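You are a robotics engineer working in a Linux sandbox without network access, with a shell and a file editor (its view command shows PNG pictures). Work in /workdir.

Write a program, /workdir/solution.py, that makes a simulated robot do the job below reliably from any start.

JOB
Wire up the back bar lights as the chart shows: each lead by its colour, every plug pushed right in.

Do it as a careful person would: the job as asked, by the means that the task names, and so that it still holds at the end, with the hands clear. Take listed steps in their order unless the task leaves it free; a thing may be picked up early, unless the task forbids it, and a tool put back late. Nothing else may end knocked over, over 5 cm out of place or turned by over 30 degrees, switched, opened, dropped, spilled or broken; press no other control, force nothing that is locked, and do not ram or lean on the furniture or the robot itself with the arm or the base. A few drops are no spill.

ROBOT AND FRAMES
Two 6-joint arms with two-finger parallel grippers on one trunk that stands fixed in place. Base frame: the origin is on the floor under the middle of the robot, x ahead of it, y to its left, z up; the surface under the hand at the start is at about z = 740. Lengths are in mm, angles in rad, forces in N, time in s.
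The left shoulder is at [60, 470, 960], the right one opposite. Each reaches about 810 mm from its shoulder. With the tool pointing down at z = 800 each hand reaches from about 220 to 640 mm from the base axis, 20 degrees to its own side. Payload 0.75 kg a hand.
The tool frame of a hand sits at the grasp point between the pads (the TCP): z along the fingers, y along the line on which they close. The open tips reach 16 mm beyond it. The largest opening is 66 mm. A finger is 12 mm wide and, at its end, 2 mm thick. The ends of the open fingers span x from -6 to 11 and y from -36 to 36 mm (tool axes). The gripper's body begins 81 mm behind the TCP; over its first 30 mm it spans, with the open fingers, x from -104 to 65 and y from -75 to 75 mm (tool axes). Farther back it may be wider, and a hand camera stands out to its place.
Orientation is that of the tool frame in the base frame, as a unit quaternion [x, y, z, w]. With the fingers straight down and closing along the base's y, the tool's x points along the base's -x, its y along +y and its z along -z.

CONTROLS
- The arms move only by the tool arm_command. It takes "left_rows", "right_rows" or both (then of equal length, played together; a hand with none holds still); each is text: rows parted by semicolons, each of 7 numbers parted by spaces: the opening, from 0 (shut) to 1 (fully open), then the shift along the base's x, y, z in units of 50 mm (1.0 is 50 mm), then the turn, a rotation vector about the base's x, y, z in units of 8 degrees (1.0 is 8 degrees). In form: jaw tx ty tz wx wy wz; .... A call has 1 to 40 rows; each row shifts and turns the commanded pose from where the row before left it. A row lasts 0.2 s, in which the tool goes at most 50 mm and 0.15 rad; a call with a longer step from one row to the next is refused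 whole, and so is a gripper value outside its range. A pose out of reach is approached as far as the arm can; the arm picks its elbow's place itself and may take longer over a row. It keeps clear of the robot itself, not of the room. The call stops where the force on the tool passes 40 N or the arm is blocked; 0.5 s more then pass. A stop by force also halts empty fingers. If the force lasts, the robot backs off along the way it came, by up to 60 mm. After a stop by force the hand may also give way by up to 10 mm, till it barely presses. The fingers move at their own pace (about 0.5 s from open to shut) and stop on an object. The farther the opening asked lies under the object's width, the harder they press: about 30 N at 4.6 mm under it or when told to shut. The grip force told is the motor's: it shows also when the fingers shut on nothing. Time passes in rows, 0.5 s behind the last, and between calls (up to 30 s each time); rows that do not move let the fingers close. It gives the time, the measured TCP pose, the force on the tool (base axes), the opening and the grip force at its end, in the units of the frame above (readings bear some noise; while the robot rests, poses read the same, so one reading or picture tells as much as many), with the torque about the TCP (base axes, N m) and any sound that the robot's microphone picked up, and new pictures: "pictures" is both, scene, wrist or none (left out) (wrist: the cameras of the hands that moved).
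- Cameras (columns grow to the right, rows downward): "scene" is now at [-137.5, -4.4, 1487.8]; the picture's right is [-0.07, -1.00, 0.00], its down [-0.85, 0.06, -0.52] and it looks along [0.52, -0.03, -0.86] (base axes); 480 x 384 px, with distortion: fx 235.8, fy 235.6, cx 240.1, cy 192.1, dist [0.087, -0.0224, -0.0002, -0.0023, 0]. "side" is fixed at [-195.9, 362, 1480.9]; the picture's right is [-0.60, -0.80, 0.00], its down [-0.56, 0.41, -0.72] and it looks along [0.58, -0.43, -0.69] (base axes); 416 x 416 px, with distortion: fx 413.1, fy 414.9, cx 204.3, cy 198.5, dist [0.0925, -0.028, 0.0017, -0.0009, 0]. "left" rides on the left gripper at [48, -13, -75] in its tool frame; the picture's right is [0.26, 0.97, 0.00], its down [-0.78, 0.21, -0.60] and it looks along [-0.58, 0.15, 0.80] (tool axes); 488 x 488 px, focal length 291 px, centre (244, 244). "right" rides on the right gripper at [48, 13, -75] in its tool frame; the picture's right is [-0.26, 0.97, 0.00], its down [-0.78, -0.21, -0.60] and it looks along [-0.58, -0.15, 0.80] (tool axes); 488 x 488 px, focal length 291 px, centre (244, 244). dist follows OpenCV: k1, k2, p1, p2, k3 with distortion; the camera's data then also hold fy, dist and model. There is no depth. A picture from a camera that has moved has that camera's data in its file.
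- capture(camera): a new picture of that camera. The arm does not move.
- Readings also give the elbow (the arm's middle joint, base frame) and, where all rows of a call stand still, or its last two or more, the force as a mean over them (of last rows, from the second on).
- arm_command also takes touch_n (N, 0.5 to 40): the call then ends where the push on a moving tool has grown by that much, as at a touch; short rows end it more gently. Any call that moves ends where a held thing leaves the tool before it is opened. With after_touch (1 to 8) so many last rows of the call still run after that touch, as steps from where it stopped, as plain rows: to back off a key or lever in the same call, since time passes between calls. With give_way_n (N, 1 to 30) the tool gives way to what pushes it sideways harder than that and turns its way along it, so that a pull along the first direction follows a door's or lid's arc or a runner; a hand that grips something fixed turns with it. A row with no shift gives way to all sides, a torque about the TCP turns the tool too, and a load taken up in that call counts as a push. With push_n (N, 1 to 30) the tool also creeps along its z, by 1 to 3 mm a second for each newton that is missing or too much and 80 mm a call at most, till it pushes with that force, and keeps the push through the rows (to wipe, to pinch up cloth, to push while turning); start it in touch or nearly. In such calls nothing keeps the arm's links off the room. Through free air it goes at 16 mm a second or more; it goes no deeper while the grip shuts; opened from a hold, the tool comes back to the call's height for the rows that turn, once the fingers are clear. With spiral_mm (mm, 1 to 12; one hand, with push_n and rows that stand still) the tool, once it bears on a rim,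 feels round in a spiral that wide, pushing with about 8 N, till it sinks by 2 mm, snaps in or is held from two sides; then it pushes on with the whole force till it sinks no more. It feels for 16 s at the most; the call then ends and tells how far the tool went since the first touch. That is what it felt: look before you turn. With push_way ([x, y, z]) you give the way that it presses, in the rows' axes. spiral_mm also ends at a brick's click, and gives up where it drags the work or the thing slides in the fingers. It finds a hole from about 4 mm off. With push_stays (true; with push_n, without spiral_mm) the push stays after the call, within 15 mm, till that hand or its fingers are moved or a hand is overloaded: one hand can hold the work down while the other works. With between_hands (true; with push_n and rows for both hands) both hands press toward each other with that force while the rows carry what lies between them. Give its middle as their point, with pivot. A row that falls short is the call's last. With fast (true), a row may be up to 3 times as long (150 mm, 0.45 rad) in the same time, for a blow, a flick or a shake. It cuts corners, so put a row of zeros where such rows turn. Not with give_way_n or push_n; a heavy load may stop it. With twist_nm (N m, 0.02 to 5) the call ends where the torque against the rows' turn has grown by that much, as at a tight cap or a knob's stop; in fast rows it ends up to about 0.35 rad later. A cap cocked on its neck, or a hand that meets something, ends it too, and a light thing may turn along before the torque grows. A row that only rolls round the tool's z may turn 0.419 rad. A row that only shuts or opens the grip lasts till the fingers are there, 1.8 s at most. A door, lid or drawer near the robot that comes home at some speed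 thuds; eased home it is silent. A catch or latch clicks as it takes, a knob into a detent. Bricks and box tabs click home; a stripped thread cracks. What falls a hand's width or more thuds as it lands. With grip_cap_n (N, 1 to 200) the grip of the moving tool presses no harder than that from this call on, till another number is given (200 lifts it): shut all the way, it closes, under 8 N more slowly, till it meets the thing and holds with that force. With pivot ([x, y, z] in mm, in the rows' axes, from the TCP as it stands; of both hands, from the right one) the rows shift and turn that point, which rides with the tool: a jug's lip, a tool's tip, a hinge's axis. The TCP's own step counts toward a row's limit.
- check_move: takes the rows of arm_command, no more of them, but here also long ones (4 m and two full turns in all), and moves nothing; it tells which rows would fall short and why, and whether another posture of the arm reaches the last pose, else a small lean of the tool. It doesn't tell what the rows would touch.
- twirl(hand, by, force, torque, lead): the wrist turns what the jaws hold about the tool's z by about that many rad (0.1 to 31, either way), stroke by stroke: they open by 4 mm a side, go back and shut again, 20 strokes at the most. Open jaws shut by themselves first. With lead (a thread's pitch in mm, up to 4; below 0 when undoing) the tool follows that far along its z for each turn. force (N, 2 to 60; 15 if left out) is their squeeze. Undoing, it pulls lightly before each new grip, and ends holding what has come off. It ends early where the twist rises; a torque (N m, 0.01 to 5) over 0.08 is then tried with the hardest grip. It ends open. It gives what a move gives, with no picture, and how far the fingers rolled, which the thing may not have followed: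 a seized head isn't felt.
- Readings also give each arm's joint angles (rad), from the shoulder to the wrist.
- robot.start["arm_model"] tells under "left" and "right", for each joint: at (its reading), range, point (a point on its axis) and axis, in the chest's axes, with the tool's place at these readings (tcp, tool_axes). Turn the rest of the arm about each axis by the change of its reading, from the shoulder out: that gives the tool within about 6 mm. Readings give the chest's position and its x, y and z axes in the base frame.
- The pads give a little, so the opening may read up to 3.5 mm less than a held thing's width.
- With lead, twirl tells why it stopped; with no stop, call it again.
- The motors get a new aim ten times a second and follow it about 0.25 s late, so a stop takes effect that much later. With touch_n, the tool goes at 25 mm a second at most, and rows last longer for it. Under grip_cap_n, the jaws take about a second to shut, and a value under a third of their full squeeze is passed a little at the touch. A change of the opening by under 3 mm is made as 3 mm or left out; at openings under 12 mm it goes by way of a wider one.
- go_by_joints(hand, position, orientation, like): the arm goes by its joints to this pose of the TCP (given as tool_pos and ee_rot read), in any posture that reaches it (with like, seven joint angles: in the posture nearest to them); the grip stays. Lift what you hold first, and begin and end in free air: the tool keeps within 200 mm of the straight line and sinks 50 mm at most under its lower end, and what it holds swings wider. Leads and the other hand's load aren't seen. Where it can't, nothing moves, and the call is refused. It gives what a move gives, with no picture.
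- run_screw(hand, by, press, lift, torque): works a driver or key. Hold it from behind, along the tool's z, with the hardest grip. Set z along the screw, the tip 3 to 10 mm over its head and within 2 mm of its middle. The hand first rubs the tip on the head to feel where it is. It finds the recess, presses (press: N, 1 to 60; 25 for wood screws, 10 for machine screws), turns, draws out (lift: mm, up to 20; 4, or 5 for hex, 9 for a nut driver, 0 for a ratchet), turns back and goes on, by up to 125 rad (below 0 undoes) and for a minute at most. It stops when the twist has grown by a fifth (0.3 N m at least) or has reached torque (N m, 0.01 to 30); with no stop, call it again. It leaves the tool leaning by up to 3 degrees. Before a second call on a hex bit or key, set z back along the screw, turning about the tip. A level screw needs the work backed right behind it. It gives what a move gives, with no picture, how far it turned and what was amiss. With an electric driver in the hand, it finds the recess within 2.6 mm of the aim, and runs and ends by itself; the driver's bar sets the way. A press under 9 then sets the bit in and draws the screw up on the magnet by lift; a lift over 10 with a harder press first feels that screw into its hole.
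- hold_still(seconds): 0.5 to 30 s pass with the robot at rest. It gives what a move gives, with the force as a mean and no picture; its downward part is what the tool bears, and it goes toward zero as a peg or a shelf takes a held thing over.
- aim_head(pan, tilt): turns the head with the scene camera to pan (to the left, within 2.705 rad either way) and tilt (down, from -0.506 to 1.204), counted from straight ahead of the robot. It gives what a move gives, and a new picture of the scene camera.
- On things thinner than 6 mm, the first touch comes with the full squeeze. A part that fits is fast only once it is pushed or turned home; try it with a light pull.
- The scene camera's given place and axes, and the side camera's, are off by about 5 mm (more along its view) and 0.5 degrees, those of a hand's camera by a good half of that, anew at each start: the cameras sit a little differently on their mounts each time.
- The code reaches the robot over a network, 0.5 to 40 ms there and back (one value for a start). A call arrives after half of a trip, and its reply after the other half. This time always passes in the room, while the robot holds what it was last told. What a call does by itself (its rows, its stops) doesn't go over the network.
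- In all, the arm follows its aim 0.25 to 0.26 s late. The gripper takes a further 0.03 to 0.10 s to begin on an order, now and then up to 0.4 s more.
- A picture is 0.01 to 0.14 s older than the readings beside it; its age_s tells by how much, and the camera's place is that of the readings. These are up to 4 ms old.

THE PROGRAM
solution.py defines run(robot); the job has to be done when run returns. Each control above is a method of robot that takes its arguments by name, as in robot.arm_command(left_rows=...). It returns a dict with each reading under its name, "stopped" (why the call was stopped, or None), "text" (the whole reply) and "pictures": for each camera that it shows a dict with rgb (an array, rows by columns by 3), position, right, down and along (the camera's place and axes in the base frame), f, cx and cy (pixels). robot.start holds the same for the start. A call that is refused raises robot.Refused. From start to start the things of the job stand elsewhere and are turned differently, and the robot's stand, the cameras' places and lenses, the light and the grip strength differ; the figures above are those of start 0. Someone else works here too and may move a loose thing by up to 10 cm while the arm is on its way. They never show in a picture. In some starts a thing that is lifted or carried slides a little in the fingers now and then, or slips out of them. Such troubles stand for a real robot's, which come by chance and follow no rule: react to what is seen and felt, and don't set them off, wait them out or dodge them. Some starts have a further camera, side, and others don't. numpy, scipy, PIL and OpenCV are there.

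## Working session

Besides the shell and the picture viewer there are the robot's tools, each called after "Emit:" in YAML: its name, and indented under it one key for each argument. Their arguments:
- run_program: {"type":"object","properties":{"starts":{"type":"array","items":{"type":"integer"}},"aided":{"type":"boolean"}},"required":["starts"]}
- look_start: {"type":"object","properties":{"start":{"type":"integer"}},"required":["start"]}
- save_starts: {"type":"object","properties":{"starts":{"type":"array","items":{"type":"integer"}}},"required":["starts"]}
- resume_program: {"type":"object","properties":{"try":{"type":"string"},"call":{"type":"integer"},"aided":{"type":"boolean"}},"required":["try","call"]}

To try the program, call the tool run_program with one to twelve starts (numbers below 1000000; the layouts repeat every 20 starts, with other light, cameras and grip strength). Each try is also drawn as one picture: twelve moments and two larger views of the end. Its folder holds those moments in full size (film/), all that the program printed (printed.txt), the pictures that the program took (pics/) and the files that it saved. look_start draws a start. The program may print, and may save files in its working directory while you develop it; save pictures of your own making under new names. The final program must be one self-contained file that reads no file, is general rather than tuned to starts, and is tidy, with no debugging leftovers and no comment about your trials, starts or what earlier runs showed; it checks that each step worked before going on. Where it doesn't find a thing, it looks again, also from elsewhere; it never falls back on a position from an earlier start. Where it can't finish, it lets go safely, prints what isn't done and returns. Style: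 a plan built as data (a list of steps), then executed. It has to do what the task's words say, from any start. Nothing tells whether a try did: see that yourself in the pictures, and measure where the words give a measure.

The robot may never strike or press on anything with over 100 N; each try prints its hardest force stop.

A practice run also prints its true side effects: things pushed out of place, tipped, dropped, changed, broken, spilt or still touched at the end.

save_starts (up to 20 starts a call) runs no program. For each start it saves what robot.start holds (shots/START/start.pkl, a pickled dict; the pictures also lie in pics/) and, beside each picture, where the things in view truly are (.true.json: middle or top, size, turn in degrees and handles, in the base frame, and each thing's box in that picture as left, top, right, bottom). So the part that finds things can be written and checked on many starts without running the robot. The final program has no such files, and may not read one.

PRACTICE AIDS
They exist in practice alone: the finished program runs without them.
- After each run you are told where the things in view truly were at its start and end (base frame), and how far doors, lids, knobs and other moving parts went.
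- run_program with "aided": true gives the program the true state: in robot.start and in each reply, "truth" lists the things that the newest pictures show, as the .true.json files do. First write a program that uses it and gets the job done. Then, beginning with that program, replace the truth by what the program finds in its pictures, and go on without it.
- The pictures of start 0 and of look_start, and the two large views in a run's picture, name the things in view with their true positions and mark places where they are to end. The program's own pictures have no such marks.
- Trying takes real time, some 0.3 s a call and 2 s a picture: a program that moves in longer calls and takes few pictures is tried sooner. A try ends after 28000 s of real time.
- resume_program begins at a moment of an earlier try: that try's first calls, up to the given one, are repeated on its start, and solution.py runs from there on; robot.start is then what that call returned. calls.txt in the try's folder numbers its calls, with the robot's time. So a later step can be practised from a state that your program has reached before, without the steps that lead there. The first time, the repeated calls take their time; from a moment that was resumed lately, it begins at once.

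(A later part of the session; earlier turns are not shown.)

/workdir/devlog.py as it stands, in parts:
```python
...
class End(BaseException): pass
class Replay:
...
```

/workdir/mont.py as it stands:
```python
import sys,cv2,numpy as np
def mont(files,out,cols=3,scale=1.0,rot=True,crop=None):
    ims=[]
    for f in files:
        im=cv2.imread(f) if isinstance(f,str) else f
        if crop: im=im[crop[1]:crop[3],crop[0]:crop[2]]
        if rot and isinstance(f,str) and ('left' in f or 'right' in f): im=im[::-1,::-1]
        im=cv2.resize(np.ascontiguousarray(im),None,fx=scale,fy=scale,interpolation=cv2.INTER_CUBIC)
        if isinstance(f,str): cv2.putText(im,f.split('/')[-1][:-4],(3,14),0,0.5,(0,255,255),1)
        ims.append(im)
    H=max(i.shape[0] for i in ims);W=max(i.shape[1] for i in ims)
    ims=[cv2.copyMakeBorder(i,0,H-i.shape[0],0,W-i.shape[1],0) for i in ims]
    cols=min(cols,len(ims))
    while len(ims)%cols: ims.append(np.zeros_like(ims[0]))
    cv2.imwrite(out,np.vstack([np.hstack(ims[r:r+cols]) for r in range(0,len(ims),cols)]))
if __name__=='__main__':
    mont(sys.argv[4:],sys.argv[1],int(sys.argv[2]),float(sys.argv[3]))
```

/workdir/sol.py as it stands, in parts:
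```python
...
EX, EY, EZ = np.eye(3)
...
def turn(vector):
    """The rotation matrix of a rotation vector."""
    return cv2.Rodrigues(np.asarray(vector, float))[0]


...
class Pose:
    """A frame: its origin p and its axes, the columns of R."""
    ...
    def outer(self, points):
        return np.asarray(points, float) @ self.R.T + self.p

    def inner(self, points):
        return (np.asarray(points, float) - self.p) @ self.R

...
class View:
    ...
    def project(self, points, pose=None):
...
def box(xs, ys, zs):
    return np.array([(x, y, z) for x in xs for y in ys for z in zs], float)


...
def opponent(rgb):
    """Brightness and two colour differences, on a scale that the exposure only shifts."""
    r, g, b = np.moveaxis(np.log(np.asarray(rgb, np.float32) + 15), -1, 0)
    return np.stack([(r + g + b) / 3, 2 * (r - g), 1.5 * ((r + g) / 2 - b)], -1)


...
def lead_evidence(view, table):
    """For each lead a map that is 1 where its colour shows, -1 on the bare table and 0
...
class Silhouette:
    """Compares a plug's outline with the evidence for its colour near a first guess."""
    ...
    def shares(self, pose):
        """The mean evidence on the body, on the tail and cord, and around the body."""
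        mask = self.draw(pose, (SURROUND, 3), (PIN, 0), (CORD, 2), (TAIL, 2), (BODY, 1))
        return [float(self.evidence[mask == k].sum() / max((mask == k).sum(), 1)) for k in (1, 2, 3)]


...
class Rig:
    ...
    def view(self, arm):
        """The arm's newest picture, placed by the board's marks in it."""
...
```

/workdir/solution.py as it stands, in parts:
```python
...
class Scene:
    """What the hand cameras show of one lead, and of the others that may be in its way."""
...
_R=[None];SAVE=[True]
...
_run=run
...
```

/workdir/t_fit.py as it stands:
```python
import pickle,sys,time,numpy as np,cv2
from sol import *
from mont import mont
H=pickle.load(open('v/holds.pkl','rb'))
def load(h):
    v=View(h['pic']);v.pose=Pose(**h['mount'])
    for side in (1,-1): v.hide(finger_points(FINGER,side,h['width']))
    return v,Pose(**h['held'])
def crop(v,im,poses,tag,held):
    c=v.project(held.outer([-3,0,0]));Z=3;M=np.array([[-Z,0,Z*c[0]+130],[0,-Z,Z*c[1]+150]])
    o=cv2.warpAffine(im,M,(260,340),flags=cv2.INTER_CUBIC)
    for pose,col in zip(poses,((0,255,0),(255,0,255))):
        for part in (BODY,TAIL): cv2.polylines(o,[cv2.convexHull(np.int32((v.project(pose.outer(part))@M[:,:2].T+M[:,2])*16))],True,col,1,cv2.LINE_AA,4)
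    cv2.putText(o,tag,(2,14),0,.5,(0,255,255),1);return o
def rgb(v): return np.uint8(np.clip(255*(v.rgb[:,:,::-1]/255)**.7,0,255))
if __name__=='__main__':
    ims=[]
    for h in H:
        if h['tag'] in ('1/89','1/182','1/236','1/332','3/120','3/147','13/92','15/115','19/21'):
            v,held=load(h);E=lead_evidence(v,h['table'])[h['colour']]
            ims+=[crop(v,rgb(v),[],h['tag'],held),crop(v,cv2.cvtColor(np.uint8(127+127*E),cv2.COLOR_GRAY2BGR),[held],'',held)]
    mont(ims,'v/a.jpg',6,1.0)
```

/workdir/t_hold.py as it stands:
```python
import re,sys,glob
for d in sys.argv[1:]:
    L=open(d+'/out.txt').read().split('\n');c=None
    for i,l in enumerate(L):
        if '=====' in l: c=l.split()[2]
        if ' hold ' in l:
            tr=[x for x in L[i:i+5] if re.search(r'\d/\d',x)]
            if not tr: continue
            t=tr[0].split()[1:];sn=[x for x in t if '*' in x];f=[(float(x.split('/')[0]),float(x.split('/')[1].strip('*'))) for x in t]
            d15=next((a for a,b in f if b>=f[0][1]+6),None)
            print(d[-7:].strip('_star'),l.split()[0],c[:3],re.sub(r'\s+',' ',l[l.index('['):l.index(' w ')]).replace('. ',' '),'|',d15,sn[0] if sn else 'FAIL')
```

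View /workdir/v/a.jpg

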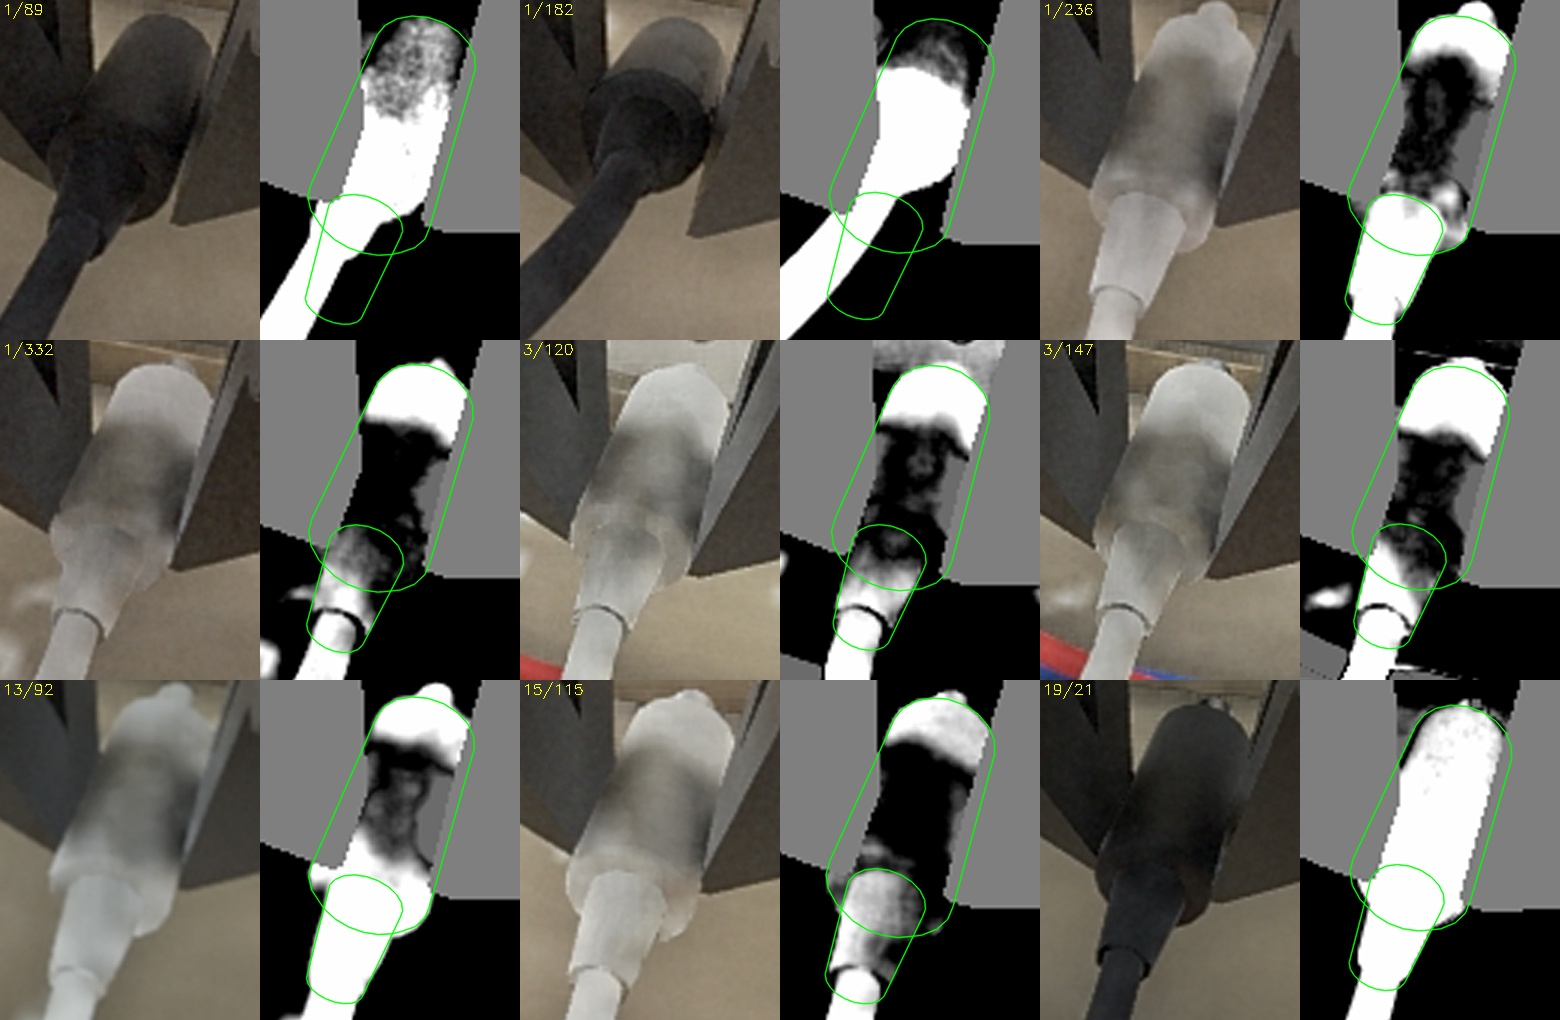

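```bash
cd /workdir && cat > t_fit2.py <<'E'
from t_fit import *
from sol import *
DIM=dict(front=13.,rear=-13.,r=6.5,t0=4.0,t1=3.0,end=-23.)
def ridges(view,count=16):
    colours=cv2.GaussianBlur(opponent(view.rgb)*np.float32([1,.6,.6]),(0,0),0.8)
    dx,dy=(cv2.Sobel(colours,cv2.CV_32F,*o)/8 for o in ((1,0),(0,1)))
    maps=[]
    for a in np.arange(count)*np.pi/count:
        c,s=np.cos(a),np.sin(a)
        slope=np.linalg.norm(c*dx+s*dy,axis=-1).astype(np.float32)
        sh=lambda im,x,y:cv2.warpAffine(im,np.float32([[1,0,x],[0,1,y]]),im.shape[::-1])
        slope=(slope+sh(slope,-1.5*s,1.5*c)+sh(slope,1.5*s,-1.5*c))/3
        beside=(sh(slope,2.5*c,2.5*s)+sh(slope,-2.5*c,-2.5*s))/2
        maps.append(np.maximum(slope-beside,0)/(slope+beside+0.025))
    return np.vstack(maps)
def outline(eye,D=DIM):
    """pairs of points, weights"""
    toward=np.arctan2(eye[2],eye[1]);half=np.arccos(D['r']/np.hypot(*eye[1:]))
    def line(a,b,n):
        x,r,t=np.linspace(a,b,n).T;t=t+toward
        return np.c_[x,r*np.cos(t),r*np.sin(t)]
    L=[line((D['front'],D['r'],-1.2),(D['front'],D['r'],1.2),16),
       line((D['end'],D['t1'],-1.3),(D['end'],D['t1'],1.3),10),
       line((D['rear'],D['r'],-1.2),(D['rear'],D['r'],1.2),8)]
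    for s in (1,-1):
        L+=[line((D['front']-1,D['r'],s*half),(D['rear'],D['r'],s*half),14),line((D['rear'],D['r'],s*1.6),(D['rear'],D['r'],s*2.6),7),
            line((D['rear']-3,D['t0']-.3,s*1.6),(D['end'],D['t1'],s*1.6),8)]
    return np.vstack([l[:-1] for l in L]),np.vstack([l[1:] for l in L])
def scores(view,R,held,pitch,shifts,D=DIM):
    pose=held*Pose([0,0,0],turn(EY*pitch));a,b=outline(pose.inner(view.pose.p),D)
    a,b=pose.outer(a),pose.outer(b)
    t=view.project(b)-view.project(a);k=np.round(np.arctan2(t[:,0],-t[:,1])/np.pi*16).astype(int)%16
    uv=view.project((a+b)/2+(shifts@held.R.T)[:,None]);uv[...,1]+=k*view.rgb.shape[0]
    return cv2.remap(R,uv.astype(np.float32),None,cv2.INTER_LINEAR).mean(1)
def cost(shifts,pitch):
    tilt=abs(pitch)
    return 0.01*((shifts[:,0]/4)**2+(shifts[:,1]/.3)**2+((shifts[:,2]-11*tilt)/(1.0+8*tilt))**2+np.log1p((pitch/.06)**2))
def fit(view,held,R=None,D=DIM):
    R=ridges(view) if R is None else R
    best=(-1,np.zeros(3),0.)
    for spans,pitches in (((9,0,7),np.arange(-.4,.9,.04)),((1,.4,1),np.linspace(-.06,.06,9))):
        c,p0=best[1:]
        shifts=c+box(*(np.linspace(-s,s,n) for s,n in zip(spans,(37,1,29) if spans[0]>1 else (11,5,11))))
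        best=(-1,)
        for p in p0+pitches:
            s=scores(view,R,held,p,shifts,D);v=s-cost(shifts,p);i=v.argmax()
            if v[i]>best[0]: best=(v[i],shifts[i],p);raw=s[i]
    return held*Pose(best[1],turn(EY*best[2])),raw,best
if __name__=='__main__':
    ims=[];t=time.time()
    for h in H:
        v,held=load(h);p,raw,b=fit(v,held)
        sh=Silhouette(v,lead_evidence(v,h['table'])[h['colour']],p,4).shares(p)
        ims.append(crop(v,rgb(v),[p],'%s %.1f %.1f %.1f p%.0f'%(h['tag'],*b[1],np.degrees(b[2])),held));cv2.putText(ims[-1],'%.2f t%.1f'%(raw,sh[1]),(150,330),0,.5,(0,255,255))
    print((time.time()-t)/len(H))
    mont(ims[:28],'v/a.jpg',7,.85);mont(ims[28:],'v/b.jpg',7,.85)
E
python3 t_fit2.py
```

```text
0.4052517201219286
```

View /workdir/v/a.jpg

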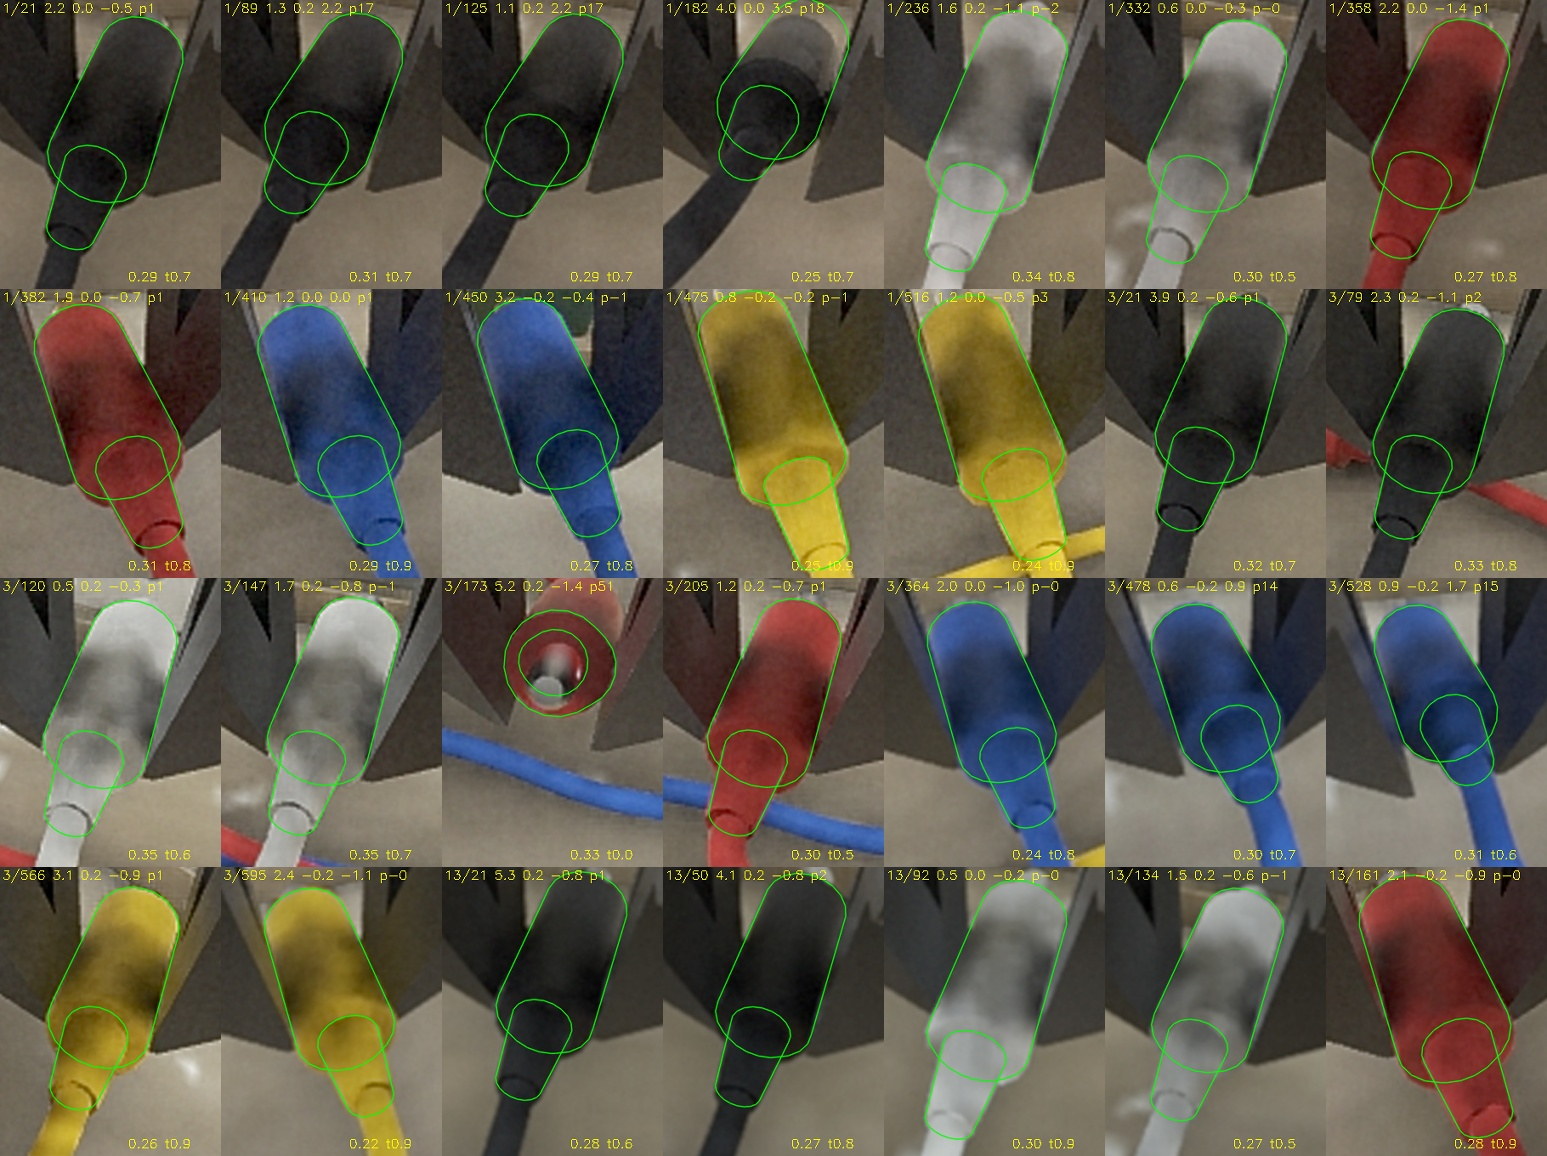

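```bash
cd /workdir && cat > t_fit3.py <<'E'
from t_fit2 import *
from scipy.optimize import minimize
bad=('1/89','1/125','1/182','3/173','3/478','3/528','13/203','13/406')
data=[]
for h in H:
    if h['tag'] in bad: continue
    v,held=load(h);R=ridges(v);p,raw,b=fit(v,held,R);data.append((v,R,held,b))
def tot(D,z):
    t=0
    for v,R,held,b in data:
        c=b[1]+(z-b[1][2])*np.array([-1.25,0,1]);sh=c+box(np.linspace(-.8,.8,9),[-.15,0,.15],[-.3,0,.3])
        t+=max(scores(v,R,held,p,sh,D).max() for p in (-.015,0,.015))
    return t/len(data)
for z in (0,-.7):
    D=dict(DIM);print(z,tot(D,z))
    for it in range(2):
        for k,st in (('r',.08),('rear',.4),('t0',.15),('t1',.12),('end',.4)):
            vals=[D[k]+i*st for i in (-2,-1,0,1,2)];s=[tot(dict(D,**{k:x}),z) for x in vals];D[k]=round(vals[int(np.argmax(s))],2)
        print(z,D,max(s),flush=True)
E
time python3 t_fit3.py
```

```text
0 0.26040712
0 {'front': 13.0, 'rear': -12.2, 'r': 6.34, 't0': 3.7, 't1': 2.76, 'end': -23.0} 0.30364802
0 {'front': 13.0, 'rear': -12.6, 'r': 6.34, 't0': 3.85, 't1': 2.76, 'end': -23.4} 0.30600104
-0.7 0.2776418
-0.7 {'front': 13.0, 'rear': -12.6, 'r': 6.34, 't0': 3.7, 't1': 2.76, 'end': -23.4} 0.30423507
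-0.7 {'front': 13.0, 'rear': -12.6, 'r': 6.34, 't0': 4.0, 't1': 2.76, 'end': -23.0} 0.3074533
real	0m30.911s
user	0m29.239s
sys	0m3.736s
```

```bash
cd /workdir && sed -i "s/^DIM=.*/DIM=dict(front=13.,rear=-12.6,r=6.35,t0=3.9,t1=2.76,end=-23.2)/" t_fit2.py && python3 t_fit2.py && python3 t_hold.py runs/010_start{1,3,13,15,19} > v/th.txt && cat > t_fit4.py <<'E'
from t_fit2 import *
T={l.split()[0]+'/'+l.split()[1]:l.split()[-1] for l in open('v/th.txt')}
A=[]
for h in H:
    v,held=load(h);p,raw,b=fit(v,held);o=T.get(h['tag'],'?')
    tip=held.inner(p.outer([23,0,0]))-[23,0,0]
    if '*' in o: A.append([*b[1],np.degrees(b[2]),tip[2],float(o.split('/')[0]),float(o.split('/')[0])+b[1][0],raw])
    else: print(h['tag'],np.round(b[1],1),round(np.degrees(b[2])),'tip z %.1f'%tip[2],o,'%.2f'%raw)
A=np.array(A);np.set_printoptions(precision=2,suppress=True);print(A.mean(0),A.std(0),A.min(0),A.max(0),sep='\n')
E
python3 t_fit4.py
```

```text
0.3811737298965454
1/89 [0.8 0.2 2.5] 15 tip z -3.5 FAIL 0.34
1/125 [0.6 0.2 2.5] 15 tip z -3.5 FAIL 0.33
1/182 [ 2.8 -0.2  4.6] 18 tip z -2.6 FAIL 0.25
3/173 [4.1 0.  0. ] 51 tip z -17.9 FAIL 0.33
3/478 [-0.1 -0.2  1.4] 13 tip z -3.7 FAIL 0.33
3/528 [-0.1  0.   2.8] 15 tip z -3.2 FAIL 0.32
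13/203 [-1.   0.   3.5] 15 tip z -2.5 FAIL 0.33
15/462 [ 0.6  0.2 -0.1] 2 tip z -1.0 FAIL 0.27
15/492 [ 1.4  0.2 -0.4] 0 tip z -0.4 FAIL 0.26
15/523 [ 0.7  0.2 -0.2] 0 tip z -0.2 FAIL 0.27
15/553 [ 1.1  0.2 -0.1] 1 tip z -0.3 FAIL 0.26
15/583 [ 1.2  0.2 -0.2] 0 tip z -0.2 FAIL 0.26
19/162 [ 1.2  0.  -0.5] 0 tip z -0.5 FAIL 0.32
[ 1.05  0.   -0.03  0.05 -0.04  9.3  10.35  0.32]
[0.98 0.13 0.59 1.38 0.6  1.02 0.82 0.05]
[-0.8  -0.2  -1.3  -1.72 -1.53  6.    8.7   0.2 ]
[ 4.5   0.2   1.9   6.88  1.34 10.7  12.    0.41]
```

View /workdir/v/b.jpg

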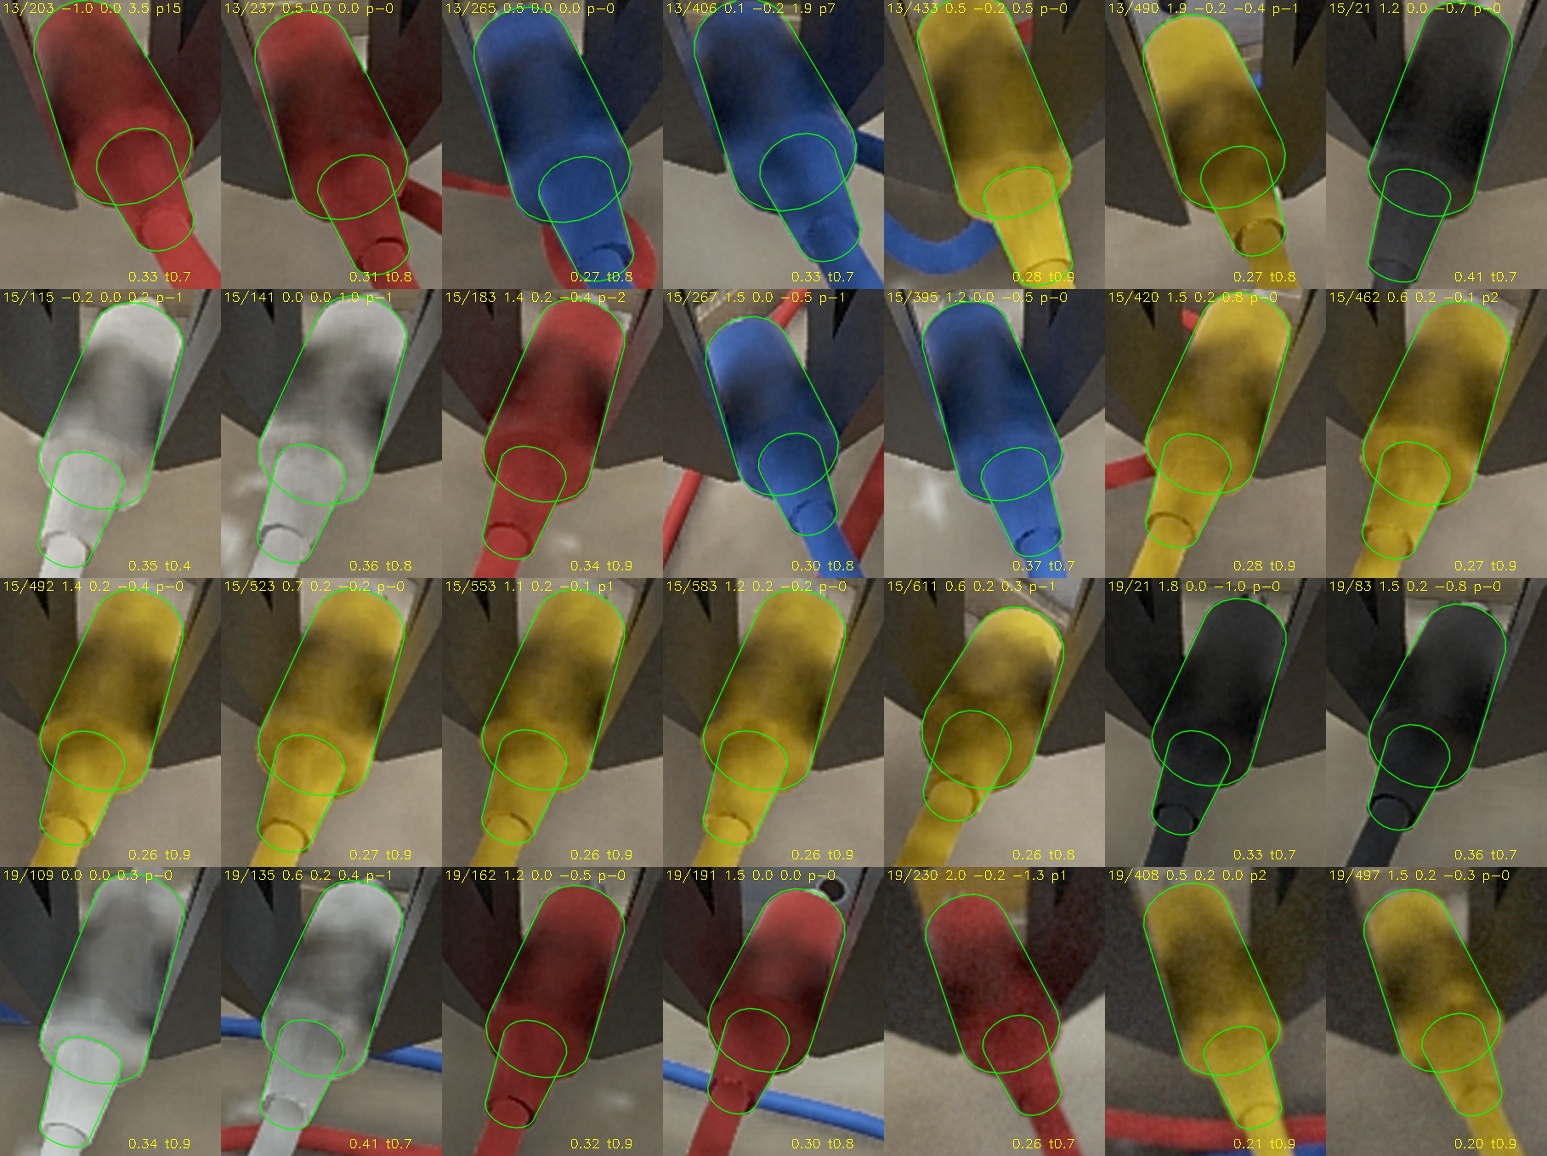

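```bash
cd /workdir && grep -hE 'survey.*\((2[0-9][0-9]|1[0-9][0-9]),-?[56][0-9][0-9]' runs/010_start*/out.txt /dev/null -H | cut -c1-150 | awk -F: '!s[$1]++' ; cat > t_fp.py <<'E'
import sys,os,pickle,importlib.util,io,contextlib; sys.path.insert(0,'/workdir')
from devlog import *
from mont import mont
ims=[]
for d in sys.argv[1:]:
    sp=importlib.util.spec_from_file_location('S','/workdir/runs/'+d+'/solution.py');S=importlib.util.module_from_spec(sp);sp.loader.exec_module(S)
    S.SAVE[0]=False;R=Replay('/workdir/runs/'+d);S._R[0]=R;n=[0]
    def add(s,view,ev,c,r,_f=S.Scene.add):
        f=_f(s,view,ev,c,r)
        for p,sc in f:
            if abs(p.p[1])>500 and sc>.6:
                im=np.uint8(view.rgb[:,:,::-1]*(0.6+0.4*view.clear[...,None])).copy();cv2.circle(im,tuple(map(int,view.project(p.p))),22,(0,255,0));ims.append(im[::-1,::-1]);n[0]+=1
        if n[0] or len(R.log)>60: raise End()
        return f
    S.Scene.add=add
    with contextlib.redirect_stdout(io.StringIO()):
        try: S._run(R)
        except End: pass
mont(ims,'/workdir/v/a.jpg',3,1.)
E
python3 t_fp.py 010_start{1,3,15}
```

```text
runs/010_start1/out.txt:216 survey 2s ['(361,-110,88°)0.91', '(355,-384,-91°)0.85', '(173,517,-88°)0.61', '(172,543,90°)0.60', '(174,328,89°)0.55']
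runs/010_start15/out.txt: 14 survey 2s ['(449,50,-91°)0.81', '(456,323,89°)0.75', '(220,569,-94°)0.67', '(220,228,-82°)0.51']
runs/010_start3/out.txt: 14 survey 2s ['(218,541,-92°)0.94', '(443,352,91°)0.81', '(448,82,-92°)0.43', '(217,224,-78°)0.37']
```

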